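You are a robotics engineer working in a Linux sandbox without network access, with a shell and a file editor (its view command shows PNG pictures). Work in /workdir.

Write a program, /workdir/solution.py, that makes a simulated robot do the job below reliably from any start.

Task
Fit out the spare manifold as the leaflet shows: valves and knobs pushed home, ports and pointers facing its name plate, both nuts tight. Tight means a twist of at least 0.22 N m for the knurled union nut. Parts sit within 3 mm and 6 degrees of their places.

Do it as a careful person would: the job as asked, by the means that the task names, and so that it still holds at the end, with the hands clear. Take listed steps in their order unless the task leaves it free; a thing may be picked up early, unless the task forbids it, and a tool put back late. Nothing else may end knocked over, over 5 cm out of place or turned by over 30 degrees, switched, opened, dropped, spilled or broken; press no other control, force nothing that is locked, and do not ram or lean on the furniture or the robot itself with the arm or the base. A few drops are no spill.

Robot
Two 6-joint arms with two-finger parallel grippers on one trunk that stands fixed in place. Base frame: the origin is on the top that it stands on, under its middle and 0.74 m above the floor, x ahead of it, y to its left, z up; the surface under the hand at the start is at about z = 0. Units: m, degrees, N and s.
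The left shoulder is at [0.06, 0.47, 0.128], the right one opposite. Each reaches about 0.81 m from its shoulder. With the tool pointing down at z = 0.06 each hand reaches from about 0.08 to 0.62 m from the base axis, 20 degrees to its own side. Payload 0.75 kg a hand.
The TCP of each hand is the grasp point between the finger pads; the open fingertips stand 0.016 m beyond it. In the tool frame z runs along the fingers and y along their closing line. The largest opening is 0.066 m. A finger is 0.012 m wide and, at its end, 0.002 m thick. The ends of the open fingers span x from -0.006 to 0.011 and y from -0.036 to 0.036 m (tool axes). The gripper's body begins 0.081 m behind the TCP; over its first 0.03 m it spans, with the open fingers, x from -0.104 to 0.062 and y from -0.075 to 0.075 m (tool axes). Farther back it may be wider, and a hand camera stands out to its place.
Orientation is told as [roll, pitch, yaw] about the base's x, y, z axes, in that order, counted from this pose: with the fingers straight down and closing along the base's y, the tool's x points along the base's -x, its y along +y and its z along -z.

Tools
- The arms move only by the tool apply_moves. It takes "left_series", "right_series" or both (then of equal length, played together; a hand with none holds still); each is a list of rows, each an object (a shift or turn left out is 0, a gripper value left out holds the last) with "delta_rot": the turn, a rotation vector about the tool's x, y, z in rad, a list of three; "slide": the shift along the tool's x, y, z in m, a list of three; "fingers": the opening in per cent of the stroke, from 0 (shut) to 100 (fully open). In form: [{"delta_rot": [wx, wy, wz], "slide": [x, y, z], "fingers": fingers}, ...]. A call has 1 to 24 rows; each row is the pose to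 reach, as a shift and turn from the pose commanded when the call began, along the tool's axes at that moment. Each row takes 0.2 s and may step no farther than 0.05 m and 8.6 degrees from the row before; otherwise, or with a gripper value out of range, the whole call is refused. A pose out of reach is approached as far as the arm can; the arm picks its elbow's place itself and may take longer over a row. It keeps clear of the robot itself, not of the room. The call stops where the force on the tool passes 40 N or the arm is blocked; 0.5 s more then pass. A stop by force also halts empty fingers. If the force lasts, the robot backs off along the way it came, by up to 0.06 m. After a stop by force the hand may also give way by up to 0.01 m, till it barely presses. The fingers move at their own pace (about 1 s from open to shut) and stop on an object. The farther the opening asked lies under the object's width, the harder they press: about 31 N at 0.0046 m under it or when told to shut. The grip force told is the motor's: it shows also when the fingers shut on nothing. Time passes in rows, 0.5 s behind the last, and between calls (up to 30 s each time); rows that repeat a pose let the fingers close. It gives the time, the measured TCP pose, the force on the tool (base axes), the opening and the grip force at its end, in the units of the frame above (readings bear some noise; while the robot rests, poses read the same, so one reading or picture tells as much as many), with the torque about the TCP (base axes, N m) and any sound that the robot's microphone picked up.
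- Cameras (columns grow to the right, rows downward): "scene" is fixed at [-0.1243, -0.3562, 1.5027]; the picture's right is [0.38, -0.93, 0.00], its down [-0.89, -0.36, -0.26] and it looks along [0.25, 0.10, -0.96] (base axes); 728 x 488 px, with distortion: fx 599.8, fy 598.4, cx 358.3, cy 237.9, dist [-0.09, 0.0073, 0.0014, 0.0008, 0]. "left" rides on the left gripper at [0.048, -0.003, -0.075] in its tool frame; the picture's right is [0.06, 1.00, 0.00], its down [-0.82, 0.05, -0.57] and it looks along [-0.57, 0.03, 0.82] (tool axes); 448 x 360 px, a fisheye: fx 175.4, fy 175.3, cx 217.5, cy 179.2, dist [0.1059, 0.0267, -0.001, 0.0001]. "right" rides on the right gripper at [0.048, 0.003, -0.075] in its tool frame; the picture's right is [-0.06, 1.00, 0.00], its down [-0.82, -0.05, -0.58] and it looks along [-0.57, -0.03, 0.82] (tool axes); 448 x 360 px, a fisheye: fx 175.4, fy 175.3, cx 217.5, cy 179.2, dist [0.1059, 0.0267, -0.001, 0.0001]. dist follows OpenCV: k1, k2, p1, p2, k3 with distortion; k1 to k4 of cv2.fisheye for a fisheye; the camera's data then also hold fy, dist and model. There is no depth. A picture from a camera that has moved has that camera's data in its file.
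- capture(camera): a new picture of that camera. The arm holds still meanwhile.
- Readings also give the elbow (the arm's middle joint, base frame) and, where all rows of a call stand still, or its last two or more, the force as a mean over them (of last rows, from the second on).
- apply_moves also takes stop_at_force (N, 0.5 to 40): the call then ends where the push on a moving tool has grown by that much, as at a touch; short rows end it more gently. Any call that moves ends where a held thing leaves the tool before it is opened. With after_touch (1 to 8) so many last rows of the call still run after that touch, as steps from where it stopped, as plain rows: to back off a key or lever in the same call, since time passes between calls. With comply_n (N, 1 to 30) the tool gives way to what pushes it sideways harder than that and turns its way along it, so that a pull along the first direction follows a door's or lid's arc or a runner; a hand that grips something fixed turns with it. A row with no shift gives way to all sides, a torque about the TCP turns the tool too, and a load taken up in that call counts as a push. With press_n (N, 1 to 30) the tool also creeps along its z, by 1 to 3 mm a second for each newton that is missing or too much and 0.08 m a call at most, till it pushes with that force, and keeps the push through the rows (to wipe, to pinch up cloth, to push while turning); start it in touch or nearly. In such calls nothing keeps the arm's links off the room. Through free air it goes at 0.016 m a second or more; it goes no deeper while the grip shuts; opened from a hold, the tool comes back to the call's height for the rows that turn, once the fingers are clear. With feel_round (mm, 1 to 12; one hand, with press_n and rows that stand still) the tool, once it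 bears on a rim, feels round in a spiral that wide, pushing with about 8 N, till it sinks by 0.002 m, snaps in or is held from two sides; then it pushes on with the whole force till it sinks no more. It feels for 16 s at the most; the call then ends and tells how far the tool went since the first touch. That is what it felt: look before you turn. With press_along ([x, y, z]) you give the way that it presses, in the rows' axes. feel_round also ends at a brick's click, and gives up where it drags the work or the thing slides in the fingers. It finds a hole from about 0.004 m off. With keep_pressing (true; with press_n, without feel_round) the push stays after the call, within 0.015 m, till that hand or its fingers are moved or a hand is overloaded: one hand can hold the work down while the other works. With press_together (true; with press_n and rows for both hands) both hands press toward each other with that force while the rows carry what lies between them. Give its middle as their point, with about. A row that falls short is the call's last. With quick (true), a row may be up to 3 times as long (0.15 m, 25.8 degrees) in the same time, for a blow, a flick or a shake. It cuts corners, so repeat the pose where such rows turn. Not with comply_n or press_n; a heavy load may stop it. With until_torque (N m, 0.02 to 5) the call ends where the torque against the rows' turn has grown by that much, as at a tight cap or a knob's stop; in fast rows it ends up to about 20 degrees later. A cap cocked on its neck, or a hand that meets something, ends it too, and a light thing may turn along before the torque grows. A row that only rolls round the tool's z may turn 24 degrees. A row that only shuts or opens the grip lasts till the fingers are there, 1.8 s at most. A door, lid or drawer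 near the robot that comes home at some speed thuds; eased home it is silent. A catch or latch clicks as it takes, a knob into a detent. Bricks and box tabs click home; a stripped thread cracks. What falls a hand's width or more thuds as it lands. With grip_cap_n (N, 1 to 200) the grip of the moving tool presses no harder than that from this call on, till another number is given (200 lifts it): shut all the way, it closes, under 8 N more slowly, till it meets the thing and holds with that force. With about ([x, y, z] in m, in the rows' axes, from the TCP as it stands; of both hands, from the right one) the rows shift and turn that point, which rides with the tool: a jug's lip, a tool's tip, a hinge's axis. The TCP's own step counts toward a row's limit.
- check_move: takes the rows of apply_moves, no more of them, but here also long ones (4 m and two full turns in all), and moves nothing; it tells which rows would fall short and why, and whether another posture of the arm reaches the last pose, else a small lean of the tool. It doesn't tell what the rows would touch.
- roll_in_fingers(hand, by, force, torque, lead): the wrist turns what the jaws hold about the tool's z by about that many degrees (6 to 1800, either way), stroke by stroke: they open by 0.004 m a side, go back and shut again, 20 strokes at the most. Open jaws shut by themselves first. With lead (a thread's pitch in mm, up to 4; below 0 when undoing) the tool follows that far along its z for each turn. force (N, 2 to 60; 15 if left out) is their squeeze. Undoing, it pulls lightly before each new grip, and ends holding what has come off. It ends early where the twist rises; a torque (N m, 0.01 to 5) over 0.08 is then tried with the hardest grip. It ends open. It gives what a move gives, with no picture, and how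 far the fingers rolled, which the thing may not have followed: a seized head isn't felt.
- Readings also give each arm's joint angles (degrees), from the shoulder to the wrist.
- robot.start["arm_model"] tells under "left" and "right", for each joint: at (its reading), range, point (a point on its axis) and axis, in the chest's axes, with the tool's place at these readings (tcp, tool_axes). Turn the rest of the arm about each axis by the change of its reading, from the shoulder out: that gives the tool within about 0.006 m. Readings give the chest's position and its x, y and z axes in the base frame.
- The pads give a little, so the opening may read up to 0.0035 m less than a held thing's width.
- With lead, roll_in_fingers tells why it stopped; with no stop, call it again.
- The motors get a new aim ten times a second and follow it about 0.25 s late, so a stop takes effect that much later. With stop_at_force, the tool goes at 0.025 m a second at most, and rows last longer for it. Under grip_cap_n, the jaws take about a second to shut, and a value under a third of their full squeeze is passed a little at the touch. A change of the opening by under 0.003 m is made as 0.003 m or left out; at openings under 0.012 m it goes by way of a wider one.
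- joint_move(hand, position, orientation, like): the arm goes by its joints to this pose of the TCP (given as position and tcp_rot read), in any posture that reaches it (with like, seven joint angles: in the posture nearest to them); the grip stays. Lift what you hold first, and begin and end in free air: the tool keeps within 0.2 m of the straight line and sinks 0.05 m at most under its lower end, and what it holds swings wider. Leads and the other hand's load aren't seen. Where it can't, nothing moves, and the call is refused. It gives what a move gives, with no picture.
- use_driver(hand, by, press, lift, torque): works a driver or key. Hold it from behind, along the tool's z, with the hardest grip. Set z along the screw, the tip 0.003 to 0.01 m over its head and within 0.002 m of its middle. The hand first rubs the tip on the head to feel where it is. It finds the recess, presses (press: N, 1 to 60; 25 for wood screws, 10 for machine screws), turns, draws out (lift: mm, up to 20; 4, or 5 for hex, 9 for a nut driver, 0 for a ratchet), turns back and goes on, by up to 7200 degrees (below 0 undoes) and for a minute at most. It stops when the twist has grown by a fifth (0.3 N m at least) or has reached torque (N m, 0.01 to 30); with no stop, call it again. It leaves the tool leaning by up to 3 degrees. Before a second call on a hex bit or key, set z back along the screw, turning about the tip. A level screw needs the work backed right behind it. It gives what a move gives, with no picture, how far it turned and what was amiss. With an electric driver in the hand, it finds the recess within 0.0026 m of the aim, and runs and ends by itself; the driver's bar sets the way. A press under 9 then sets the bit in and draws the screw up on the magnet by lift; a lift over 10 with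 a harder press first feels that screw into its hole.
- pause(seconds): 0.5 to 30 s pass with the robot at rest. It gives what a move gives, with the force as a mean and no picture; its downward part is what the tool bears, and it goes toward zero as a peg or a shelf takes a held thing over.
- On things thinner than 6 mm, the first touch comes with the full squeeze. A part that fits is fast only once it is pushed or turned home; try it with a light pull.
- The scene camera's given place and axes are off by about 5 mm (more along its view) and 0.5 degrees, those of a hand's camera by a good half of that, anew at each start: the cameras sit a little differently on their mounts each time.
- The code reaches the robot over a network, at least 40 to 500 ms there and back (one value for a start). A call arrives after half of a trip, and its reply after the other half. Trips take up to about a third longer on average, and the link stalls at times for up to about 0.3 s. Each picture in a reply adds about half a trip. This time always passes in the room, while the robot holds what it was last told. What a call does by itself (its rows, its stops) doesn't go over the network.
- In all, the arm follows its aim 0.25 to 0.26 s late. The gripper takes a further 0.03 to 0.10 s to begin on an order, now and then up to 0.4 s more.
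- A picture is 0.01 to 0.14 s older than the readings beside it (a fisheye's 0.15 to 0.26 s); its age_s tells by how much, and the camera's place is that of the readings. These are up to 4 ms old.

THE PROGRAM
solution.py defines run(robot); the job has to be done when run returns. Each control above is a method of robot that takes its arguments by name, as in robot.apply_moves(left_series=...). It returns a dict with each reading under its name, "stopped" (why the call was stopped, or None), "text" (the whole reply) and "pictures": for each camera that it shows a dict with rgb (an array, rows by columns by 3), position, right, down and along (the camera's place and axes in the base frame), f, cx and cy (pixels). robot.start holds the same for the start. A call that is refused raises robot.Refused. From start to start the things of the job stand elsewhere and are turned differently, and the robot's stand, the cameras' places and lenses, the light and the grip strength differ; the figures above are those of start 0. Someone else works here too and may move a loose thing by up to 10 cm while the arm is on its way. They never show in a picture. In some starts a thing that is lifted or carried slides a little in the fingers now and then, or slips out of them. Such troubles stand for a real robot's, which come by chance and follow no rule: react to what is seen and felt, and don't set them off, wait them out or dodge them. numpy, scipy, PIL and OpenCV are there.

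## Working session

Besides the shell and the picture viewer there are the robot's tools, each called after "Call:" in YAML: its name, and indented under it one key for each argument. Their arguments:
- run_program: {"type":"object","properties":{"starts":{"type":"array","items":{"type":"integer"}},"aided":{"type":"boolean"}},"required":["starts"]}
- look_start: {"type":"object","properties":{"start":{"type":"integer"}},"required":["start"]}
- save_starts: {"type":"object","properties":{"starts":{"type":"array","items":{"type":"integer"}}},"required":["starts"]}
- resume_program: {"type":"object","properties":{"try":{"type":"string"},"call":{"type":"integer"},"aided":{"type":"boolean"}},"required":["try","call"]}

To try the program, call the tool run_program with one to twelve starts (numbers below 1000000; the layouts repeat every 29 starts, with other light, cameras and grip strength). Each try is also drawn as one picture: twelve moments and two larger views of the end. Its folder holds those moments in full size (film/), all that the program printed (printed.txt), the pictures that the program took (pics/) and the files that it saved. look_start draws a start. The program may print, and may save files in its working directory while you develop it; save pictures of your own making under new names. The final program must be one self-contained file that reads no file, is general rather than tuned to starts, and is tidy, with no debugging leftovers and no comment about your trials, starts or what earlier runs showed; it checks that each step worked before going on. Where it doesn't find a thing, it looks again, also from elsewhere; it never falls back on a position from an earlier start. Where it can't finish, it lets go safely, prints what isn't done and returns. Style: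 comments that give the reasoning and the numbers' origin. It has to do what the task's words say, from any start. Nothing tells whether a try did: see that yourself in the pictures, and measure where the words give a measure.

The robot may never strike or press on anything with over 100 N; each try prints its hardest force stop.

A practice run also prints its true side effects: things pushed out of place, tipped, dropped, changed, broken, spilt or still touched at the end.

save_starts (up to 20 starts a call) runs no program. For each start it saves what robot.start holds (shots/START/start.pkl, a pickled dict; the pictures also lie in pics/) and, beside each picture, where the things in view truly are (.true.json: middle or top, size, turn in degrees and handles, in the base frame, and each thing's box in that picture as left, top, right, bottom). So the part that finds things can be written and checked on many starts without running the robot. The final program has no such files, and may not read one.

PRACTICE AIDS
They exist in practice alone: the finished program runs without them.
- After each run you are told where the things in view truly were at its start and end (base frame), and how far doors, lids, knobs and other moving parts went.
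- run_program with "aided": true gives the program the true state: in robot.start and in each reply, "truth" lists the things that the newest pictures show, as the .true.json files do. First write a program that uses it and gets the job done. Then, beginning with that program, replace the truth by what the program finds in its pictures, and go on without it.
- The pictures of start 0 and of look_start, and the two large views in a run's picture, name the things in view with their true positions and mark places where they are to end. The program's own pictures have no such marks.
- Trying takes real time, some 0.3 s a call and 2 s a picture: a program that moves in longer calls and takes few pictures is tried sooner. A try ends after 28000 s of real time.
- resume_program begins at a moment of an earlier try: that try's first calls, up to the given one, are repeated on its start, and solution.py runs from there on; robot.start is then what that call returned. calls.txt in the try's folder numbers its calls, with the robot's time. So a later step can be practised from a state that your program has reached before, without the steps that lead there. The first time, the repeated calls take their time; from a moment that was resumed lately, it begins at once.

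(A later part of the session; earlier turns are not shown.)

```bash
cd /workdir; cat src/e_* src/f_*
```

```text
# ---------------------------------------------------------------------------------------------
# The arms: kinematics, calibration on the manifold, and moves that allow for the joints' friction.
# ---------------------------------------------------------------------------------------------

UPPER_ARM, FOREARM, HAND = np.array([0.05955, 0, 0.3]), 0.3, 0.1997        # from robot.start['arm_model']
# The joints' ranges, narrowed by the 5 degrees that a reading may be off and away from the
# stretched elbow and the straight wrist, where small moves of the tool need large ones of the joints.
LOWEST, HIGHEST = np.array([-165, -95, 16, -150, 14, -168]) * DEG, np.array([165, 64, 168, 150, 120, 168]) * DEG
FULL_OPENING = 0.0659
PARKED = shift(0.24, 0, 0.17) @ pitch(np.pi)     # the tool at rest: straight ahead of the shoulder, well above the bench
CAMERA_MOUNTS = {'left': pose(rot(np.array([-28.14, -26.45, 83.64]) * DEG), (0.04774, -0.0029, -0.075)),
                 'right': pose(rot(np.array([-26.88, -28.6, 90.19]) * DEG), (0.04774, 0.003, -0.075))}
# A finger's corners in tool axes (mm, y from its pad): the two of its tip, and up its two sharp edges.
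FINGER_CORNERS = np.array([(9.06, 0.03, 16.3), (-1.1, -0.1, 16.1), (19.75, 24.26, -38), (-27.42, 7.33, -55)])
FINGER_OUTLINE = np.array([(9.3, -0.3, 16.6), (-1.3, -0.4, 16.4), (-27.4, 7, -55), (-25, 6, -80), (-20, 35, -80),
                           (20, 35, -80), (21, 27, -62), (26, 26, -58), (27, 24, -46), (19.8, 24.5, -38)])
PAD_X, TIP_Z = 4.0, 16.4                     # mm; the middle of a fingertip's edge, in tool axes
# The gripper's rail (its face is 73 mm behind the TCP), its motor, camera and wrist, as spheres in tool axes, with 4 mm to spare.
BODY = np.array([(x, y, -89, 20) for x in (-12, 12) for y in range(-63, 64, 21)]
                + [(x, y, -96, 20) for x in (-89, -65, -40) for y in (-15, 15)]
                + [(48, 0, -88, 24), (-70, 0, -125, 37), (0, 0, -130, 50), (0, 0, -170, 47), (0, 0, -200, 47)]) * MM


def make_keep_out():
    """Round its mast and its arms' feet the robot lets no hand in; these sizes are fitted to what check_move tells.
    Within 10 mm of them it may still hold the hand back, which does no harm: the grasp falls short and another is tried."""
    shape = Shape(40).lathe([(65, 0), (65, 45), (45, 120), (45, 900)])
    for side in (1, -1):
        shape.lathe([(125, 0), (125, 28), (69, 146), (69, 175)], (60, 470 * side, 0))
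    return Thing('robot', shape, np.eye(4))


KEEP_OUT = make_keep_out()


def links(q):
    """For arrays of joint angles: the elbow, the wrist and the tool's pose, counted from the shoulder."""
    q = np.moveaxis(q, -1, 0)
    R = about(2, q[0]) @ about(1, q[1])
    elbow = R @ UPPER_ARM
    R = R @ about(1, q[2] - np.pi / 2)
    wrist = elbow + FOREARM * R[..., 0]
    R = R @ about(0, q[3]) @ about(1, q[4]) @ about(0, q[5]) @ about(1, np.pi / 2)
    return elbow, wrist, pose(R, wrist + HAND * R[..., 2])


def forward(q):
    return links(q)[2]


def inverse(T):
    """The joint angles, elbow up, for arrays of tool poses; out of reach the arm is stretched."""
    x, y, z = np.moveaxis(T[..., :3, 3] - HAND * T[..., :3, 2], -1, 0)
    out, upper = np.hypot(x, y), norm(UPPER_ARM)
    span = np.hypot(out, z)
    rise = np.arctan2(z, out) + np.arccos(np.clip((upper ** 2 + span ** 2 - FOREARM ** 2) / (2 * upper * span), -1, 1))
    waist, shoulder = np.arctan2(y, x), np.arctan2(UPPER_ARM[2], UPPER_ARM[0]) - rise
    dip = np.arctan2(upper * np.sin(rise) - z, out - upper * np.cos(rise))
    M = about(1, -dip) @ about(2, -waist) @ T[..., :3, :3] @ about(1, -np.pi / 2)
    return np.stack([waist, shoulder, dip - shoulder + np.pi / 2, np.arctan2(M[..., 1, 0], -M[..., 2, 0]),
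                     np.arccos(np.clip(M[..., 0, 0], -1, 1)), np.arctan2(M[..., 0, 1], M[..., 0, 2])], -1)


def joint_margin(q):
    return np.minimum(q - LOWEST, HIGHEST - q).min(-1)


def strain(q):
    """What a posture costs: little in the middle of the ranges, inf outside them. A nearly
    stretched arm is the least exact, and its friction reads as up to 27 N."""
    margin = joint_margin(q)
    cost = ramp(margin, 14 * DEG, 0) + 2 * ramp(q[..., 2], 42 * DEG, 16 * DEG) + 0.2 * abs(q[..., 3])
    return np.where(margin < 0, np.inf, cost)


def friction(q):
    """How far each joint sags under its command, and by how much more that has to lead it before it moves.
    Both are fitted to commands and readings, and grow with the levers at which the links' weights hang."""
    elbow, wrist, T = links(q)
    upper, fore, hand = np.array([elbow, wrist - elbow, T[:3, 2]]) @ (np.cos(q[0]), np.sin(q[0]), 0)
    load = 3.3 * upper + 1.84 * fore + 0.14 * hand
    return (np.array([0, 0.21 + load, 2.37 * fore - 0.31, 0, 0.25 * hand, 0]) * DEG,
            np.array([0.14, 0.52 + 0.53 * abs(load), 0.47, 0.19, 0.2, 0.22]) * DEG)


def finger_edges(width):
    s = Shape(1.0)
    for side in (1, -1):
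        a, b, c, d = (FINGER_CORNERS + [0, width / MM / 2, 0]) * [1, side, 1]
        for start, end, first, last in ((a, b, 0.12, 0.88), (b, d, 0.03, 0.95), (a, c, 0.03, 0.9)):
            s.line(start + first * (end - start), start + last * (end - start), EX - EZ, EX - EZ)
    return s


# Points on one finger in tool axes (mm, y from its pad); it widens and thickens from the tip on.
FINGER = np.array([(x, y, TIP_Z - back, 0) for back in (0, 4, 8, 13, 19, 26, 34, 43, 54, 66, 80)
                   for x in np.linspace(-1.3 - 0.366 * back, 9.3 + 0.2 * back, 3 if back < 30 else 4)
                   for y in (0.1 * back, 2 + 0.42 * min(back, 60))])


def fingers_at(width):
    """Both fingers as spheres without radius, for an opening or an array of them."""
    one = FINGER * MM + np.multiply.outer(width, [0, 0.5, 0, 0])[..., None, :]
    return np.concatenate([one, one * [1, -1, 1, 1]], -2)


ROUGH_HAND = np.vstack([fingers_at(0.046)[::7], BODY])


def placed(T, spheres):
    """Points or spheres given in the axes of each of the poses T, in the outer axes."""
    centres, radii = spheres[..., :3] @ np.swapaxes(T[..., :3, :3], -1, -2) + T[..., None, :3, 3], spheres[..., 3:]
    return np.concatenate([centres, np.broadcast_to(radii, centres.shape[:-1] + radii.shape[-1:])], -1)


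class Link:
    """The line to the robot; it keeps the newest readings."""

    def __init__(self, robot):
        self.robot, self.readings = robot, robot.start

    def call(self, name, **arguments):
        self.readings = getattr(self.robot, name)(**arguments)
        return self.readings

    def picture(self, camera):
        return self.robot.capture(camera=camera)['pictures'][camera]


class Arm:
    """One arm. Its poses and joint angles are the true ones, in the bench frame, unless named as read."""

    def __init__(self, link, name):
        self.link, self.name, self.side = link, name, 1 if name == 'left' else -1
        self.shoulder_read = np.array([0.06, 0.47 * self.side, 0.1281])
        self.base = np.eye(4)                    # the robot's base in the bench frame
        self.errors = np.zeros(15)               # of the joints (6), the shoulder's place (3), the camera (6)
        self.sightings = []
        self.local = np.eye(4)                   # what the newest picture adds to them, for this posture
        self.aim = np.eye(4)                     # the commanded pose, which the robot doesn't tell
        self.adrift = True                       # whether a stop, a push or a row out of reach has changed that
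        self.load, self.grasp = None, None       # the part in the fingers, at its pose in tool axes, and how it was taken
        self.sight = None                        # the view that gave that pose
        # The fingers show in every picture, and so tell how the camera really sits on the hand.
        view = View(link.robot.start['pictures'][name])
        view.pose = CAMERA_MOUNTS[name]
        fingers = Thing('fingers', finger_edges(self.width), np.eye(4))
        self.mount = inv(fit([view], fingers, known_to(2.5, 0.2), (16, 10, 6, 4, 2, 2)).pose) @ CAMERA_MOUNTS[name]

    def reading(self, what):
        return np.array(self.link.readings[f'{self.name}_{what}'], float)

    @property
    def width(self):
        return float(self.reading('width'))

    @property
    def read(self):
        """The joint angles as read; the tool's pose gives them finer than their own readings do."""
        a, b, c = self.reading('tcp_rot') * DEG
        return inverse(pose(about(2, c) @ about(1, b) @ about(0, a) @ about(1, np.pi), self.reading('position') - self.shoulder_read))

    @property
    def q(self):
        return self.read + self.errors[:6]

    @property
    def shoulder(self):
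        return self.local @ self.base @ shift(*self.shoulder_read + self.errors[6:9])

    @property
    def tool(self):
        return self.shoulder @ forward(self.q)

    def solve(self, T):
        return inverse(inv(self.shoulder) @ T)

    # ----- the room that it takes up

    def foot(self):
        shape = Shape(40).lathe([(111, 0), (111, 22), (72, 22), (72, 175)])
        return Thing('arm', shape, self.base @ shift(*self.shoulder_read[:2]))

    def body(self, with_hand):
        """The links as they stand now, generously."""
        elbow, wrist, T = links(self.q)
        shape = Shape(40).rod(-0.15 * elbow / MM, 1.15 * elbow / MM, 68).rod(elbow / MM, wrist / MM, 52)
        if with_hand:
            shape.lathe([(50, -240), (112, -150), (112, -78), (70, -60), (42, 18)], T[:3, 3] / MM, T[:3, :3])
        return Thing('arm', shape, self.shoulder)

    def leeway(self, q):
        """How far the hand keeps off the robot itself, which goes by the angles as read. The wrist
        also has to stay ahead of the waist's axis, or the waist would swing round."""
        elbow, wrist, T = links(q - self.errors[:6])
        hand = placed(T, ROUGH_HAND)
        along = np.clip(hand[..., :3] @ elbow[..., None] / (UPPER_ARM @ UPPER_ARM), 0, 1)
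        upper_arm = norm(hand[..., :3] - along * elbow[..., None, :]) - hand[..., 3] - 0.07
        ahead = wrist[..., 0] * np.cos(q[..., 0]) + wrist[..., 1] * np.sin(q[..., 0]) - 0.07
        return np.minimum(np.minimum(gaps(hand + np.r_[self.shoulder_read, 0], [KEEP_OUT], bench=False), upper_arm).min(-1), ahead)

    def room_at(self, q, width, things, load=None):
        """How far the arm at these joint angles, with this load (spheres in tool axes), keeps off the things and itself."""
        elbow, wrist, T = links(q)
        forearm = wrist[..., None, :] + np.array([0.2, 0.45, 0.7])[:, None] * (elbow - wrist)[..., None, :]
        spheres = np.concatenate([placed(T, fingers_at(width)), placed(T, BODY if load is None else np.vstack([BODY, load])),
                                  np.concatenate([forearm, np.full(forearm.shape[:-1] + (1,), 0.05)], -1)], -2)
        return np.minimum(gaps(placed(self.shoulder, spheres), things).min(-1), self.leeway(q))

    # ----- seeing

    def cameras(self, read, errors):
        """The camera's poses for arrays of readings (second index) and of errors (first index)."""
        tools = shift(*(self.shoulder_read + errors[:, None, 6:9]).transpose(2, 0, 1)) @ forward(read + errors[:, None, :6])
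        return self.base @ tools @ np.array([nudged(self.mount, e[9:]) for e in errors])[:, None]

    def place_camera(self, view):
        view.pose = self.cameras(view.read[None], self.errors[None])[0, 0]

    def look(self):
        """A picture from this hand, with the fingers masked; the arm must have come to rest."""
        view = View(self.link.picture(self.name))
        view.arm, view.read, view.arms = self, self.read, [self.body(with_hand=False)]
        self.local = np.eye(4)
        self.place_camera(view)
        view.clear[338:] = 0                     # the palm
        for side in (1, -1):
            corners = (FINGER_OUTLINE * MM + EY * self.width / 2) * [1, side, 1]
            outline = np.linspace(corners, np.roll(corners, -1, 0), 8, axis=1).reshape(-1, 3)
            uv = np.round(view.pixels(apply(inv(nudged(self.mount, self.errors[9:])), outline))).astype(np.int32)
            cv2.fillPoly(view.clear, [uv], 0)
            cv2.polylines(view.clear, [uv], True, 0, 6)
        return view

    def calibrate(self, view, seen):
        """Take in how this view showed the manifold, and solve for the arm's errors anew."""
        camera = inv(seen.pose) @ view.pose
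        covariance = np.linalg.inv(carry(camera).T @ seen.information @ carry(camera) + known_to(50, 20))
        # The model of constant joint errors holds to about 0.5 mm and 0.15 degrees.
        covariance += np.diag(spread_of(0.5, 0.15) ** 2)
        self.sightings.append((view.read, camera, np.linalg.cholesky(np.linalg.inv(covariance)).T))
        del self.sightings[10:-24]               # the survey's, which lie wide apart, and the newest stay
        read, cameras, weights = (np.array(column) for column in zip(*self.sightings))
        expected = np.r_[np.full(6, 2.5 * DEG), np.full(3, 10 * MM), spread_of(0.4, 0.15)]
        for _ in range(4):                       # Gauss-Newton, in units of the expected errors, soft on outliers
            D = inv(cameras) @ self.cameras(read, self.errors + np.vstack([np.zeros(15), np.diag(expected) / 100]))
            misfits = (weights @ np.concatenate([D[..., :3, 3], sine_vector(D[..., :3, :3])], -1)[..., None]).reshape(16, -1)
            J = (misfits[1:] - misfits[0]) * 100
            trust = J / np.hypot(1, misfits[0] / 2)
            self.errors = self.errors - expected * np.linalg.solve(trust @ J.T + np.eye(15), trust @ misfits[0] + self.errors / expected)
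        self.place_camera(view)

    # ----- moving

    def send(self, aims, width=None, **options):
        """Command these poses, one a row; gives why the robot stopped, or None."""
        for first in range(0, len(aims), 21):    # so that a call turns the tool by less than half a turn
            steps = [step_between(self.aim, aim) for aim in aims[first:first + 21]]
            rows = [{'slide': step[:3].tolist(), 'delta_rot': step[3:].tolist()} for step in steps]
            if width is not None:
                rows[0]['fingers'] = float(np.clip(100 * width / FULL_OPENING, 0, 100))
            reply = self.link.call('apply_moves', **{f'{self.name}_series': rows}, **options)
            self.aim = nudged(self.aim, steps[-1])
            self.adrift |= bool(reply['stopped']) or 'press_n' in options or 'out of reach' in reply['text']
            if reply['stopped']:
                return reply['stopped']
        return None

    def follow(self, joints, width=None, rest=0, **options):
        """Go through these joint angles, each command leading its joint by just its slack; rest adds rows that stand still."""
        if self.adrift:
            self.anchor()
        lead, commands = np.zeros(6), [inverse(self.aim)]
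        goals = np.array(joints) - self.errors[:6]
        for goal, step in zip(goals, np.diff([self.read, *goals], axis=0)):
            lead = np.clip(lead + step / (0.1 * DEG), -1, 1)
            sag, slack = friction(goal + self.errors[:6])
            command = goal - sag + lead * slack
            jump = step_between(forward(commands[-1]), forward(command))
            rows = max(norm(jump[:3]) / 0.045, norm(jump[3:]) / (8 * DEG))
            commands.extend(np.linspace(commands[-1], command, int(rows) + 2)[1:])
        return self.send(forward(np.array(commands[1:] + commands[-1:] * rest)), width, **options)

    def line(self, goal, pace=0.02, turn=6 * DEG, **options):
        """Take the tool straight to the goal, by at most that shift and turn a row."""
        start = self.tool
        step = step_between(start, goal)
        rows = int(max(norm(step[:3]) / pace, norm(step[3:]) / turn)) + 1
        poses = np.array([nudged(start, step * (i + 1) / rows) for i in range(rows)])
        return self.follow(self.solve(poses), **options)

    def miss(self, goal):
        return norm(self.tool[:3, 3] - goal[:3, 3])

    def settle(self, goal, within, tries, **options):
        """Go to the goal, and again till the tool is that near. Each call ends some 0.9 mm off
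        along each axis by chance, so only a small share of a miss is taken for a lasting error."""
        aim = goal
        for _ in range(tries):
            if self.line(aim, **options) or self.miss(goal) < within:
                break
            aim = shift(*0.3 * np.clip((goal - self.tool)[:3, 3], -3 * MM, 3 * MM)) @ aim

    def swing_to(self, q, **options):
        """Turn all joints evenly to the angles q, at 0.2 m/s at most."""
        return self.follow(between(self.q, q, 0.04, 7.5 * DEG)[1:], **options)

    def grip(self, width, **options):
        return self.send([self.aim], width, **options)

    def jump_to(self, T, **options):
        """Command this pose outright, counted from the shoulder as read; unlike rows, that leaves the command known."""
        R = T[:3, :3] @ about(1, np.pi)
        angles = np.arctan2([R[2, 1], -R[2, 0], R[1, 0]], [R[2, 2], norm(R[:2, 0]), R[0, 0]])
        self.link.call('joint_move', hand=self.name, position=(T[:3, 3] + self.shoulder_read).tolist(),
                       orientation=(angles / DEG).tolist(), **options)
        self.aim, self.adrift = T, False

    def anchor(self):
        """Make the command known again by commanding the present pose; failing that, a stop has left it at the reading."""
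        try:
            self.jump_to(forward(self.read - friction(self.q)[0]), like=self.reading('joint angles').tolist())
        except self.link.robot.Refused:
            self.aim, self.adrift = forward(self.read), False


def between(a, b, pace, angle):
    """Joint angles from a to b, so close that the tool shifts and turns by no more than that between them."""
    poses = forward(np.linspace(a, b, 9))
    steps = inv(poses[:-1]) @ poses[1:]
    turned = np.arccos(np.clip((np.trace(steps[:, :3, :3], axis1=1, axis2=2) - 1) / 2, -1, 1))
    return np.linspace(a, b, int(8 * max(norm(steps[:, :3, 3]).max() / pace, turned.max() / angle)) + 2)
# ---------------------------------------------------------------------------------------------
# The room: what stands where, ways through it, and places to look from.
# ---------------------------------------------------------------------------------------------

class Trouble(Exception):
    """A step did not work out; the job goes on from what can then be seen."""


# Where a hand may go first, and come from last, on its way: outward from the shoulder, to its left, and up.
# The low ones bring a load out from under the side ports of the fitted valves.
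DETOURS = [(0, 0, 0.04), (-0.01, 0, 0.08), (-0.03, 0, 0.13), (-0.07, 0, 0.18), (-0.13, 0, 0.22), (0.08, 0, 0.15), (-0.1, 0, 0.08),
           *((out, side * way, up) for out, side, up in ((-0.06, 0.13, 0.17), (0.03, 0.13, 0.17), (0, 0.08, 0.03), (-0.06, 0.06, 0.02))
             for way in (-1, 1))]


def raised(q, detour):
    """The joint angles with the hand so displaced, as far as their ranges allow."""
    return np.clip(inverse(shift(*about(2, q[0]) @ detour) @ forward(q)), LOWEST, HIGHEST)


def as_load(part):
    return None if part is None else np.c_[part.skin, np.full(len(part.skin), MM)]


# Directions for the tool to look in: every 45 degrees about its z, at slants up to 54 degrees.
OUTLOOKS = np.array([yaw(towards) @ pitch(np.pi - slant * DEG) @ yaw(spin)
                     for slant in (0, 18, 36, 54) for towards in np.arange(12 if slant else 1) * 30 * DEG
                     for spin in np.arange(8) * 45 * DEG])
SIGHT = unit(np.array([-0.2, 0, 1]))           # in tool axes, a line from the camera that passes clear of the fingertips


class Room:
    """Both arms and all that stands on the bench. One arm works at a time, while the other is parked."""

    def __init__(self, robot):
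        self.link = Link(robot)
        self.arms = [Arm(self.link, name) for name in ('left', 'right')]
        self.fixed, self.parts = [], []          # the manifold, the scenery and the robot's stand; the job's parts
        self.working = None                      # the arm that isn't parked
        self.fallen = None                       # a part that has slipped out, where it was last held
        self.searches = 0                        # how often the bench has been gone over for what is missing now
        self.random = np.random.default_rng(0)

    def things(self, *without):
        return [thing for thing in self.fixed + self.parts if thing not in without]

    def other(self, arm):
        return self.arms[arm is self.arms[0]]

    def park(self, arm):
        self.travel(arm, inverse(PARKED))
        self.working = None

    def route(self, arm, goal, width):
        """Joint angles to go through to the goal: straight there, or with either end raised first."""
        things = self.things() + [self.other(arm).body(with_hand=True)]
        load = as_load(arm.load)
        ends = np.array([arm.q, goal])
        places, room = forward(ends)[:, :3, 3], arm.room_at(ends, width, things, load)

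        @functools.cache
        def spare(a, b):
            """The least that a leg leaves beyond the 12 mm wanted; near its ends less will do."""
            q = between(np.array(a), np.array(b), 0.012, 4 * DEG)
            away = norm(forward(q)[:, None, :3, 3] - places)
            wanted = np.minimum((room - 0.3 * abs(room) - MM + 0.15 * away).min(1), 0.012)
            return (arm.room_at(q, width, things, load) - wanted).min()

        starts, goals = ([tuple(q)] + [tuple(raised(q, detour)) for detour in DETOURS] for q in ends)
        ways = [(starts[0], a, b, goals[0]) for a in starts for b in goals]
        ways.sort(key=lambda way: (abs(np.diff(way, axis=0)) @ [0.3, 1, 1, 0.1, 0.1, 0.05]).sum())
        for least in (0, -0.006):
            for way in ways:
                if all(spare(way[i], way[i + 1]) >= least for i in (0, 2, 1)):
                    return [np.array(q) for before, q in zip(way, way[1:]) if q != before]
        raise Trouble(f'the {arm.name} arm finds no way')

    def travel(self, arm, goal, width=None, rest=0):
        """Take the arm to these joint angles; each leg is a call of its own, so that no corner is cut."""
        if self.working not in (None, arm):
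            self.park(self.working)
        self.working = arm
        width = None if arm.load else width
        legs = self.route(arm, goal, max(arm.width, width or 0))
        for q in legs:
            if arm.swing_to(q, width=width, rest=rest if q is legs[-1] else 0):
                raise Trouble(f'the {arm.name} arm was stopped on its way')

    def viewpoint(self, arm, point, distance, unlike=(), slant=0.0):
        """Joint angles for a free sight of the point, near that slant and from another side than the views in unlike."""
        sights = OUTLOOKS[:, :3, :3] @ SIGHT
        eyes = point - distance * sights
        tools = pose(p=eyes) @ OUTLOOKS @ shift(*-arm.mount[:3, 3])
        q = arm.solve(tools)
        cost = strain(q) + 2 * abs(angle_between(sights, -EZ) - slant) + 0.25 * abs(q - arm.q).max(1)
        cost[tools[:, 2, 3] < 0.07] = np.inf     # stay above all that may lie there unseen
        for view in unlike:
            cost += 3 * ramp(angle_between(sights, point - view.eye), 40 * DEG, 10 * DEG)
        things = self.things() + [self.other(arm).body(with_hand=True)] * (self.working in (None, arm))
        # What lies at the point itself doesn't count as hiding it.
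        screens = [thing for thing in self.things() if thing.kind != 'unexplored' and norm(thing.middle - point) > 0.02]
        order = np.argsort(cost)[:min(np.isfinite(cost).sum(), 96)]
        for some in np.array_split(order, len(order) // 12 + 1):
            for i in some[arm.room_at(q[some], FULL_OPENING, things, as_load(arm.load)) > 0.012]:
                if not hidden(screens, eyes[i], point[None] - 0.02 * sights[i], 4 * MM)[0]:
                    return q[i], cost[i]
        return None, np.inf

    def look(self, arm):
        """A picture from the hand; where the manifold shows in it, that corrects the arm's calibration."""
        view = arm.look()
        view.arms.append(self.other(arm).body(with_hand=True))
        others = self.parts + ([arm.load.at(arm.tool @ arm.load.pose)] if arm.load else [])
        if len(Edges(view, MANIFOLD, others, gap=7.0).points) < 30:
            return view
        # Till it is calibrated, the camera may be off by 6 degrees, or 20 px.
        tries = sweep([view], MANIFOLD, view.pose, spread_of(8, 3.5))[:3] if len(arm.sightings) < 4 else [MANIFOLD]
        seen = best_of(fit([view], guess, known_to(20, 6), (6, 3, 2), others) for guess in tries)
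        if seen.share > 0.45:
            arm.calibrate(view, seen)
            arm.local = inv(fit([view], MANIFOLD, known_to(0.8, 0.25, inv(view.pose)), (3, 2), others).pose)
            view.pose = arm.local @ view.pose
        return view

    def look_at(self, point, distance, arms=None, unlike=(), slant=0.0):
        """A picture of the point from whichever of the arms has the best sight of it; None if none has any."""
        options = [(arm, *self.viewpoint(arm, point, distance, unlike, slant)) for arm in arms or self.arms]
        arm, q, _ = min(options, key=lambda option: option[2] + 0.7 * (option[0] is not self.working))
        if q is None:
            return None
        self.travel(arm, q, FULL_OPENING, rest=1)
        return self.look(arm)
```

Call:
run_program:
  starts: [200,201,202,203,204,205,206]

```text
start 200: the program ran to its end; ended at 1706 s after 930 calls; force stops 0; side effects: none; picture: runs/031_start200/film.png
truly, at the start (base frame, m): centring ring middle [0.297, 0.305, 0.012], turned 149.0 degrees; hose nipple middle [0.52, 0.283, 0.02], turned 88.0 degrees; centring ring middle [0.389, 0.373, 0.006], turned 46.0 degrees; blanking plug middle [0.189, 0.148, 0.02], turned -168.0 degrees; manifold y valve middle [0.568, -0.326, 0.017], turned 1.0 degrees; cream stem knob middle [0.17, 0.097, 0.012], turned 128.0 degrees; manifold y valve middle [0.415, -0.182, 0.015], turned 168.0 degrees; cream stem knob middle [0.411, 0.073, 0.012], turned 111.0 degrees; manifold y valve middle [0.425, -0.047, 0.015], turned -163.0 degrees; cream stem knob middle [0.269, 0.244, 0.018], turned -108.0 degrees; manifold y valve middle [0.509, -0.409, 0.021], turned -148.0 degrees; cream stem knob middle [0.35, 0.063, 0.012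], turned -25.0 degrees; knurled union nut middle [0.427, 0.162, 0.013], turned 126.0 degrees; knurled union nut middle [0.331, -0.072, 0.017], turned 162.0 degrees; black thumb nut middle [0.285, 0.506, 0.124], turned -90.0 degrees; new cartridge middle [0.275, 0.4, 0.028], turned -90.0 degrees
truly, at the end (base frame, m): hose nipple middle [0.28, 0.142, 0.114], turned 120.0 degrees; blanking plug middle [0.28, -0.182, 0.114], turned 175.0 degrees; manifold y valve middle [0.261, -0.116, 0.105], turned -91.0 degrees; cream stem knob middle [0.274, -0.052, 0.143], turned -90.0 degrees; manifold y valve middle [0.261, -0.052, 0.105], turned -90.0 degrees; cream stem knob middle [0.273, 0.012, 0.143], turned -89.0 degrees; manifold y valve middle [0.261, 0.012, 0.105], turned -91.0 degrees; cream stem knob middle [0.274, 0.076, 0.143], turned -90.0 degrees; manifold y valve middle [0.261, 0.076, 0.105], turned -91.0 degrees; cream stem knob middle [0.274, -0.116, 0.143], turned -92.0 degrees; knurled union nut middle [0.28, 0.142, 0.092], turned 141.0 degrees; knurled union nut middle [0.28, -0.182, 0.092], turned -61.0 degrees; black thumb nut middle [0.285, 0.506, 0.124], turned -90.0 degrees; red clamp bar middle [0.285, 0.55, 0.109], turned -90.0 degrees; black thumb nut middle [0.285, 0.594, 0.124], turned -90.0 degrees; clear trap hood middle [0.285, 0.55, 0.068], turned -90.0 degrees
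valve 4: the valve sits in the fingers so that it cannot be set down there
knob 2: the knob 2 did not go home
The manifold is fitted out.

start 201: the program ran to its end; ended at 1559 s after 866 calls; force stops 0; side effects: none; picture: runs/031_start201/film.png
truly, at the start (base frame, m): centring ring middle [0.366, 0.044, 0.006], turned -47.0 degrees; hose nipple middle [0.371, -0.029, 0.02], turned -22.0 degrees; centring ring middle [0.174, 0.31, 0.006], turned -62.0 degrees; blanking plug middle [0.24, -0.1, 0.026], turned 51.0 degrees; manifold y valve middle [0.162, -0.106, 0.015], turned -10.0 degrees; cream stem knob middle [0.099, 0.091, 0.012], turned -158.0 degrees; manifold y valve middle [0.251, -0.399, 0.021], turned 116.0 degrees; cream stem knob middle [0.557, 0.281, 0.012], turned 175.0 degrees; manifold y valve middle [0.425, -0.137, 0.015], turned 128.0 degrees; cream stem knob middle [0.113, 0.166, 0.012], turned -70.0 degrees; manifold y valve middle [0.395, -0.433, 0.018], turned -51.0 degrees; cream stem knob middle [0.468, -0.013, 0.013], turned 95.0 degrees; knurled union nut middle [0.382, 0.42, 0.013], turned 93.0 degrees; knurled union nut middle [0.129, -0.016, 0.013], turned -168.0 degrees; fittings board middle [0.335, 0.27, 0.015], turned -90.0 degrees; leaflet middle [0.619, -0.02, 0.133], turned -90.0 degrees
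truly, at the end (base frame, m): hose nipple middle [0.279, 0.142, 0.114], turned 38.0 degrees; blanking plug middle [0.28, -0.182, 0.114], turned -111.0 degrees; manifold y valve middle [0.26, 0.077, 0.105], turned -92.0 degrees; cream stem knob middle [0.274, 0.012, 0.143], turned -89.0 degrees; manifold y valve middle [0.261, -0.116, 0.105], turned -92.0 degrees; cream stem knob middle [0.274, -0.116, 0.143], turned -90.0 degrees; manifold y valve middle [0.261, 0.013, 0.105], turned -91.0 degrees; cream stem knob middle [0.273, 0.076, 0.143], turned -91.0 degrees; manifold y valve middle [0.261, -0.051, 0.105], turned -92.0 degrees; cream stem knob middle [0.274, -0.052, 0.143], turned -91.0 degrees; knurled union nut middle [0.28, 0.142, 0.092], turned -9.0 degrees; knurled union nut middle [0.28, -0.182, 0.092], turned 148.0 degrees; black thumb nut middle [0.285, 0.506, 0.124], turned -90.0 degrees; red clamp bar middle [0.285, 0.55, 0.109], turned -90.0 degrees; black thumb nut middle [0.285, 0.594, 0.124], turned -90.0 degrees; clear trap hood middle [0.285, 0.55, 0.068], turned -90.0 degrees
knob 3: the knob sits in the fingers so that it cannot be set down there
The manifold is fitted out.

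start 202: the program ran to its end; ended at 1405 s after 828 calls; force stops 0; side effects: none; picture: runs/031_start202/film.png
truly, at the start (base frame, m): centring ring middle [0.237, 0.107, 0.012], turned -122.0 degrees; hose nipple middle [0.103, 0.276, 0.02], turned 151.0 degrees; centring ring middle [0.407, -0.038, 0.006], turned -5.0 degrees; blanking plug middle [0.383, 0.382, 0.02], turned 168.0 degrees; manifold y valve middle [0.163, -0.046, 0.015], turned -49.0 degrees; cream stem knob middle [0.464, 0.029, 0.012], turned 7.0 degrees; manifold y valve middle [0.418, -0.373, 0.021], turned 111.0 degrees; cream stem knob middle [0.411, 0.178, 0.02], turned -45.0 degrees; manifold y valve middle [0.496, -0.427, 0.018], turned -25.0 degrees; cream stem knob middle [0.312, 0.197, 0.015], turned -117.0 degrees; manifold y valve middle [0.126, -0.218, 0.015], turned 176.0 degrees; cream stem knob middle [0.362, 0.028, 0.013], turned 96.0 degrees; knurled union nut middle [0.44, 0.116, 0.013], turned -125.0 degrees; knurled union nut middle [0.293, 0.292, 0.019], turned 171.0 degrees; fittings board middle [0.335, 0.27, 0.015], turned -90.0 degrees; leaflet middle [0.613, 0.011, 0.133], turned -89.0 degrees
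truly, at the end (base frame, m): hose nipple middle [0.28, 0.142, 0.114], turned -26.0 degrees; blanking plug middle [0.28, -0.182, 0.114], turned -133.0 degrees; manifold y valve middle [0.261, 0.012, 0.105], turned -91.0 degrees; cream stem knob middle [0.273, 0.012, 0.143], turned -89.0 degrees; manifold y valve middle [0.261, -0.052, 0.105], turned -89.0 degrees; cream stem knob middle [0.274, -0.116, 0.143], turned -90.0 degrees; manifold y valve middle [0.261, 0.076, 0.105], turned -91.0 degrees; cream stem knob middle [0.274, 0.076, 0.143], turned -90.0 degrees; manifold y valve middle [0.261, -0.116, 0.105], turned -89.0 degrees; cream stem knob middle [0.274, -0.052, 0.143], turned -91.0 degrees; knurled union nut middle [0.28, -0.182, 0.092], turned 103.0 degrees; knurled union nut middle [0.28, 0.142, 0.092], turned 128.0 degrees; black thumb nut middle [0.285, 0.506, 0.124], turned -90.0 degrees; red clamp bar middle [0.285, 0.55, 0.109], turned -90.0 degrees; black thumb nut middle [0.285, 0.594, 0.124], turned -90.0 degrees; clear trap hood middle [0.285, 0.55, 0.068], turned -90.0 degrees
knob 2: the knob 2 did not go home
knob 3: the knob 3 did not go home
The manifold is fitted out.

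start 203: the program ran to its end; ended at 1769 s after 943 calls; force stops 0; side effects: none; picture: runs/031_start203/film.png
truly, at the start (base frame, m): centring ring middle [0.174, 0.233, 0.006], turned -80.0 degrees; hose nipple middle [0.201, -0.023, 0.01], turned -122.0 degrees; centring ring middle [0.275, 0.083, 0.007], turned 16.0 degrees; blanking plug middle [0.085, 0.103, 0.02], turned -26.0 degrees; manifold y valve middle [0.069, -0.17, 0.015], turned 123.0 degrees; cream stem knob middle [0.124, 0.162, 0.012], turned -118.0 degrees; manifold y valve middle [0.204, -0.577, 0.015], turned -45.0 degrees; cream stem knob middle [0.389, 0.33, 0.012], turned 123.0 degrees; manifold y valve middle [0.207, -0.201, 0.018], turned 165.0 degrees; cream stem knob middle [0.507, 0.038, 0.012], turned 167.0 degrees; manifold y valve middle [0.362, -0.586, 0.015], turned -92.0 degrees; cream stem knob middle [0.172, -0.099, 0.012], turned 115.0 degrees; knurled union nut middle [0.338, -0.183, 0.016], turned 8.0 degrees; knurled union nut middle [0.44, -0.037, 0.013], turned 34.0 degrees; fittings board middle [0.335, 0.17, 0.015], turned -90.0 degrees; valve board middle [0.335, -0.435, 0.011], turned -90.0 degrees
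truly, at the end (base frame, m): hose nipple middle [0.28, 0.043, 0.114], turned 33.0 degrees; blanking plug middle [0.279, -0.283, 0.114], turned -147.0 degrees; manifold y valve middle [0.261, -0.024, 0.105], turned -91.0 degrees; cream stem knob middle [0.274, -0.152, 0.143], turned -93.0 degrees; manifold y valve middle [0.261, -0.216, 0.105], turned -90.0 degrees; cream stem knob middle [0.274, -0.025, 0.143], turned -89.0 degrees; manifold y valve middle [0.261, -0.088, 0.105], turned -90.0 degrees; cream stem knob middle [0.274, -0.216, 0.143], turned -91.0 degrees; manifold y valve middle [0.261, -0.152, 0.105], turned -91.0 degrees; cream stem knob middle [0.274, -0.088, 0.143], turned -91.0 degrees; knurled union nut middle [0.28, -0.282, 0.092], turned 68.0 degrees; knurled union nut middle [0.28, 0.042, 0.092], turned 50.0 degrees; black thumb nut middle [0.285, 0.494, 0.124], turned -90.0 degrees; black thumb nut middle [0.285, 0.406, 0.124], turned -90.0 degrees; red clamp bar middle [0.285, 0.45, 0.109], turned -90.0 degrees; clear trap hood middle [0.285, 0.45, 0.068], turned -90.0 degrees
valve 4: the valve sits in the fingers so that it cannot be set down there
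knob 3: a knob was not where it had been seen
The manifold is fitted out.

start 204: the program ran to its end; ended at 1688 s after 985 calls; force stops 0; side effects: none; picture: runs/031_start204/film.png
truly, at the start (base frame, m): centring ring middle [0.446, 0.125, 0.006], turned -123.0 degrees; hose nipple middle [0.441, 0.386, 0.02], turned -38.0 degrees; centring ring middle [0.064, 0.143, 0.006], turned 67.0 degrees; blanking plug middle [0.432, 0.041, 0.02], turned -124.0 degrees; manifold y valve middle [0.389, -0.082, 0.015], turned 146.0 degrees; cream stem knob middle [0.205, 0.059, 0.012], turned 136.0 degrees; manifold y valve middle [0.354, -0.39, 0.021], turned 106.0 degrees; cream stem knob middle [0.229, 0.202, 0.013], turned 89.0 degrees; manifold y valve middle [0.226, -0.063, 0.018], turned 167.0 degrees; cream stem knob middle [0.303, 0.257, 0.019], turned -29.0 degrees; manifold y valve middle [0.339, -0.248, 0.021], turned 0.0 degrees; cream stem knob middle [0.191, 0.314, 0.012], turned 177.0 degrees; knurled union nut middle [0.081, 0.287, 0.013], turned 98.0 degrees; knurled union nut middle [0.376, 0.112, 0.013], turned 132.0 degrees; fittings board middle [0.335, 0.27, 0.015], turned -90.0 degrees; new cartridge middle [0.275, 0.4, 0.028], turned -90.0 degrees
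truly, at the end (base frame, m): hose nipple middle [0.28, 0.142, 0.114], turned -6.0 degrees; blanking plug middle [0.28, -0.181, 0.114], turned 114.0 degrees; manifold y valve middle [0.261, 0.012, 0.105], turned -89.0 degrees; cream stem knob middle [0.273, -0.053, 0.143], turned -89.0 degrees; manifold y valve middle [0.261, -0.052, 0.105], turned -89.0 degrees; cream stem knob middle [0.274, -0.116, 0.143], turned -90.0 degrees; manifold y valve middle [0.261, 0.076, 0.105], turned -91.0 degrees; cream stem knob middle [0.274, 0.076, 0.143], turned -90.0 degrees; manifold y valve middle [0.261, -0.116, 0.105], turned -90.0 degrees; cream stem knob middle [0.274, 0.012, 0.143], turned -89.0 degrees; knurled union nut middle [0.28, 0.142, 0.092], turned 68.0 degrees; knurled union nut middle [0.28, -0.182, 0.092], turned -167.0 degrees; black thumb nut middle [0.285, 0.506, 0.124], turned -90.0 degrees; red clamp bar middle [0.285, 0.55, 0.109], turned -90.0 degrees; black thumb nut middle [0.285, 0.594, 0.124], turned -90.0 degrees; clear trap hood middle [0.285, 0.55, 0.068], turned -90.0 degrees
blanking plug: a plug was not where it had been seen
The manifold is fitted out.

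start 205: the program ran to its end; ended at 1273 s after 783 calls; force stops 0; side effects: none; picture: runs/031_start205/film.png
truly, at the start (base frame, m): centring ring middle [0.155, 0.042, 0.006], turned -135.0 degrees; hose nipple middle [0.373, 0.006, 0.02], turned -116.0 degrees; centring ring middle [0.261, 0.165, 0.012], turned 131.0 degrees; blanking plug middle [0.203, -0.032, 0.02], turned 79.0 degrees; manifold y valve middle [0.37, -0.557, 0.015], turned 155.0 degrees; cream stem knob middle [0.484, 0.048, 0.012], turned -39.0 degrees; manifold y valve middle [0.253, -0.521, 0.016], turned -109.0 degrees; cream stem knob middle [0.355, -0.149, 0.015], turned 73.0 degrees; manifold y valve middle [0.451, -0.175, 0.015], turned 139.0 degrees; cream stem knob middle [0.38, -0.066, 0.012], turned -73.0 degrees; manifold y valve middle [0.433, -0.41, 0.018], turned 11.0 degrees; cream stem knob middle [0.13, -0.163, 0.013], turned -113.0 degrees; knurled union nut middle [0.4, 0.29, 0.013], turned 142.0 degrees; knurled union nut middle [0.128, -0.043, 0.013], turned 88.0 degrees; fittings board middle [0.346, 0.167, 0.015], turned -90.0 degrees; new cartridge middle [0.275, 0.3, 0.028], turned -90.0 degrees
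truly, at the end (base frame, m): hose nipple middle [0.281, 0.042, 0.114], turned -100.0 degrees; blanking plug middle [0.281, -0.282, 0.114], turned 48.0 degrees; manifold y valve middle [0.261, -0.216, 0.105], turned -89.0 degrees; cream stem knob middle [0.274, -0.024, 0.143], turned -90.0 degrees; manifold y valve middle [0.261, -0.152, 0.105], turned -90.0 degrees; cream stem knob middle [0.274, -0.216, 0.143], turned -91.0 degrees; manifold y valve middle [0.261, -0.024, 0.105], turned -90.0 degrees; cream stem knob middle [0.274, -0.152, 0.143], turned -89.0 degrees; manifold y valve middle [0.261, -0.088, 0.105], turned -89.0 degrees; cream stem knob middle [0.274, -0.088, 0.143], turned -90.0 degrees; knurled union nut middle [0.28, 0.042, 0.092], turned -173.0 degrees; knurled union nut middle [0.28, -0.282, 0.092], turned 62.0 degrees; black thumb nut middle [0.285, 0.494, 0.124], turned -90.0 degrees; black thumb nut middle [0.285, 0.406, 0.124], turned -90.0 degrees; red clamp bar middle [0.285, 0.45, 0.109], turned -90.0 degrees; clear trap hood middle [0.285, 0.45, 0.068], turned -90.0 degrees
The manifold is fitted out.

start 206: the program ran to its end; ended at 1348 s after 798 calls; force stops 0; side effects: none; picture: runs/031_start206/film.png
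truly, at the start (base frame, m): centring ring middle [0.402, 0.186, 0.006], turned 111.0 degrees; hose nipple middle [0.456, -0.064, 0.02], turned -111.0 degrees; centring ring middle [0.465, 0.219, 0.006], turned -112.0 degrees; blanking plug middle [0.078, 0.091, 0.02], turned -159.0 degrees; manifold y valve middle [0.477, -0.388, 0.015], turned 64.0 degrees; cream stem knob middle [0.412, -0.078, 0.012], turned 6.0 degrees; manifold y valve middle [0.148, -0.225, 0.015], turned 108.0 degrees; cream stem knob middle [0.18, -0.033, 0.012], turned 53.0 degrees; manifold y valve middle [0.156, -0.596, 0.015], turned -74.0 degrees; cream stem knob middle [0.223, 0.087, 0.018], turned 170.0 degrees; manifold y valve middle [0.394, -0.259, 0.015], turned 91.0 degrees; cream stem knob middle [0.306, 0.091, 0.018], turned -134.0 degrees; knurled union nut middle [0.387, -0.012, 0.016], turned -95.0 degrees; knurled union nut middle [0.437, -0.178, 0.013], turned -52.0 degrees; black thumb nut middle [0.285, 0.306, 0.124], turned -90.0 degrees; new cartridge middle [0.275, 0.2, 0.028], turned -90.0 degrees
truly, at the end (base frame, m): centring ring middle [0.28, -0.382, 0.092], turned 53.0 degrees; hose nipple middle [0.28, -0.058, 0.114], turned -98.0 degrees; centring ring middle [0.28, -0.058, 0.092], turned 71.0 degrees; blanking plug middle [0.281, -0.382, 0.114], turned 47.0 degrees; manifold y valve middle [0.261, -0.252, 0.105], turned -89.0 degrees; cream stem knob middle [0.274, -0.125, 0.143], turned -90.0 degrees; manifold y valve middle [0.261, -0.124, 0.105], turned -90.0 degrees; cream stem knob middle [0.274, -0.189, 0.143], turned -90.0 degrees; manifold y valve middle [0.261, -0.316, 0.105], turned -90.0 degrees; cream stem knob middle [0.274, -0.252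, 0.143], turned -92.0 degrees; manifold y valve middle [0.261, -0.188, 0.105], turned -91.0 degrees; cream stem knob middle [0.274, -0.316, 0.143], turned -91.0 degrees; knurled union nut middle [0.28, -0.058, 0.092], turned 3.0 degrees; knurled union nut middle [0.28, -0.382, 0.092], turned 10.0 degrees; black thumb nut middle [0.285, 0.394, 0.124], turned -90.0 degrees; red clamp bar middle [0.285, 0.35, 0.109], turned -90.0 degrees
The manifold is fitted out.
```

View /workdir/runs/031_start206/film.png

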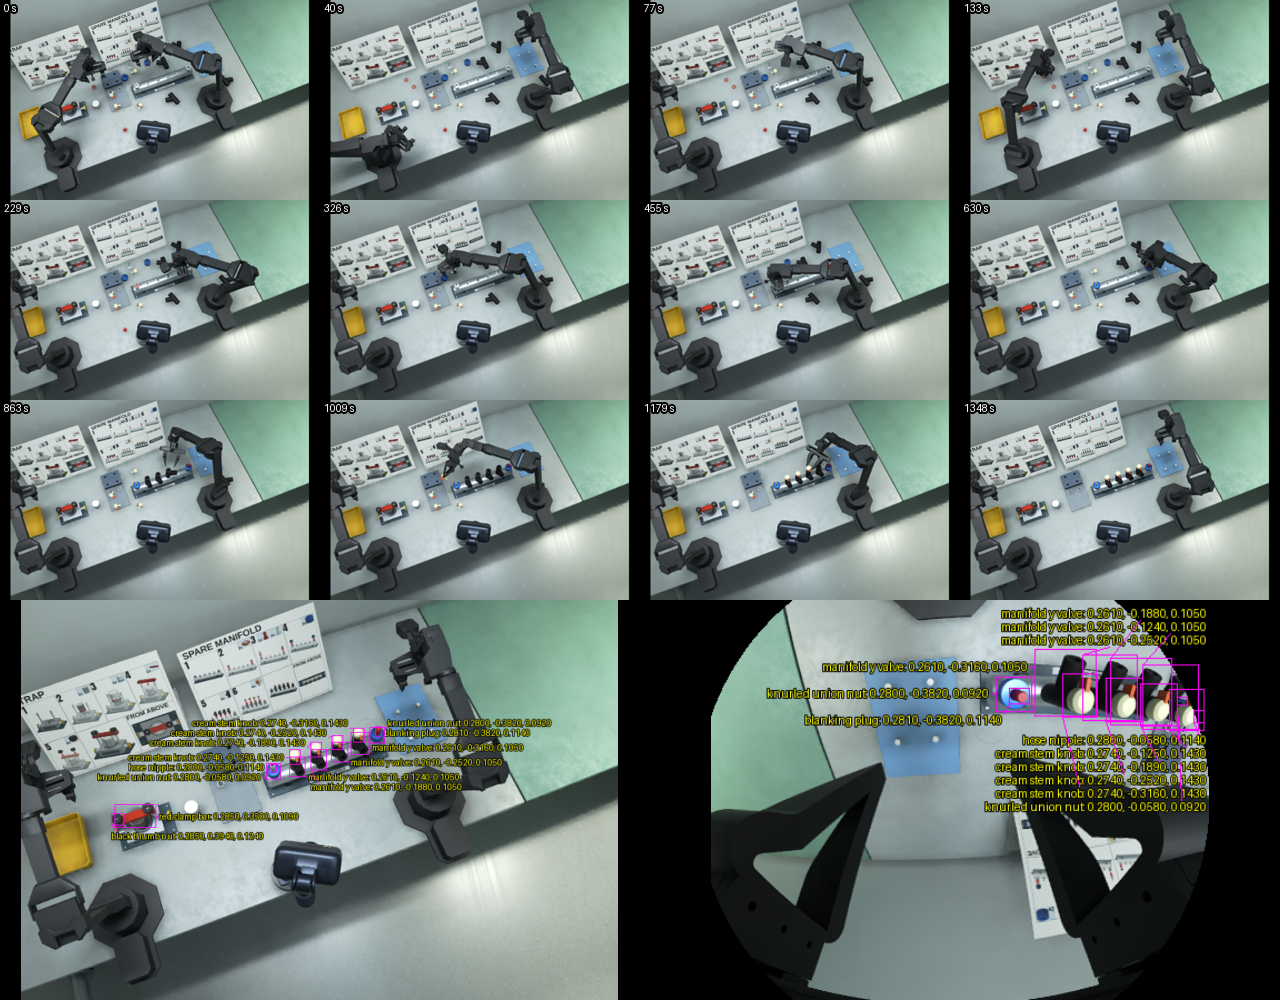

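```bash
cd /workdir; ls runs/031_start206 runs/031_start206/film
```

```text
runs/031_start206:
calls.txt
film
film.png
pics
printed.txt
solution.py

runs/031_start206/film:
00_0s.png
01_40s.png
02_77s.png
03_133s.png
04_229s.png
05_326s.png
06_455s.png
07_630s.png
08_863s.png
09_1009s.png
10_1179s.png
11_1348s.png
```

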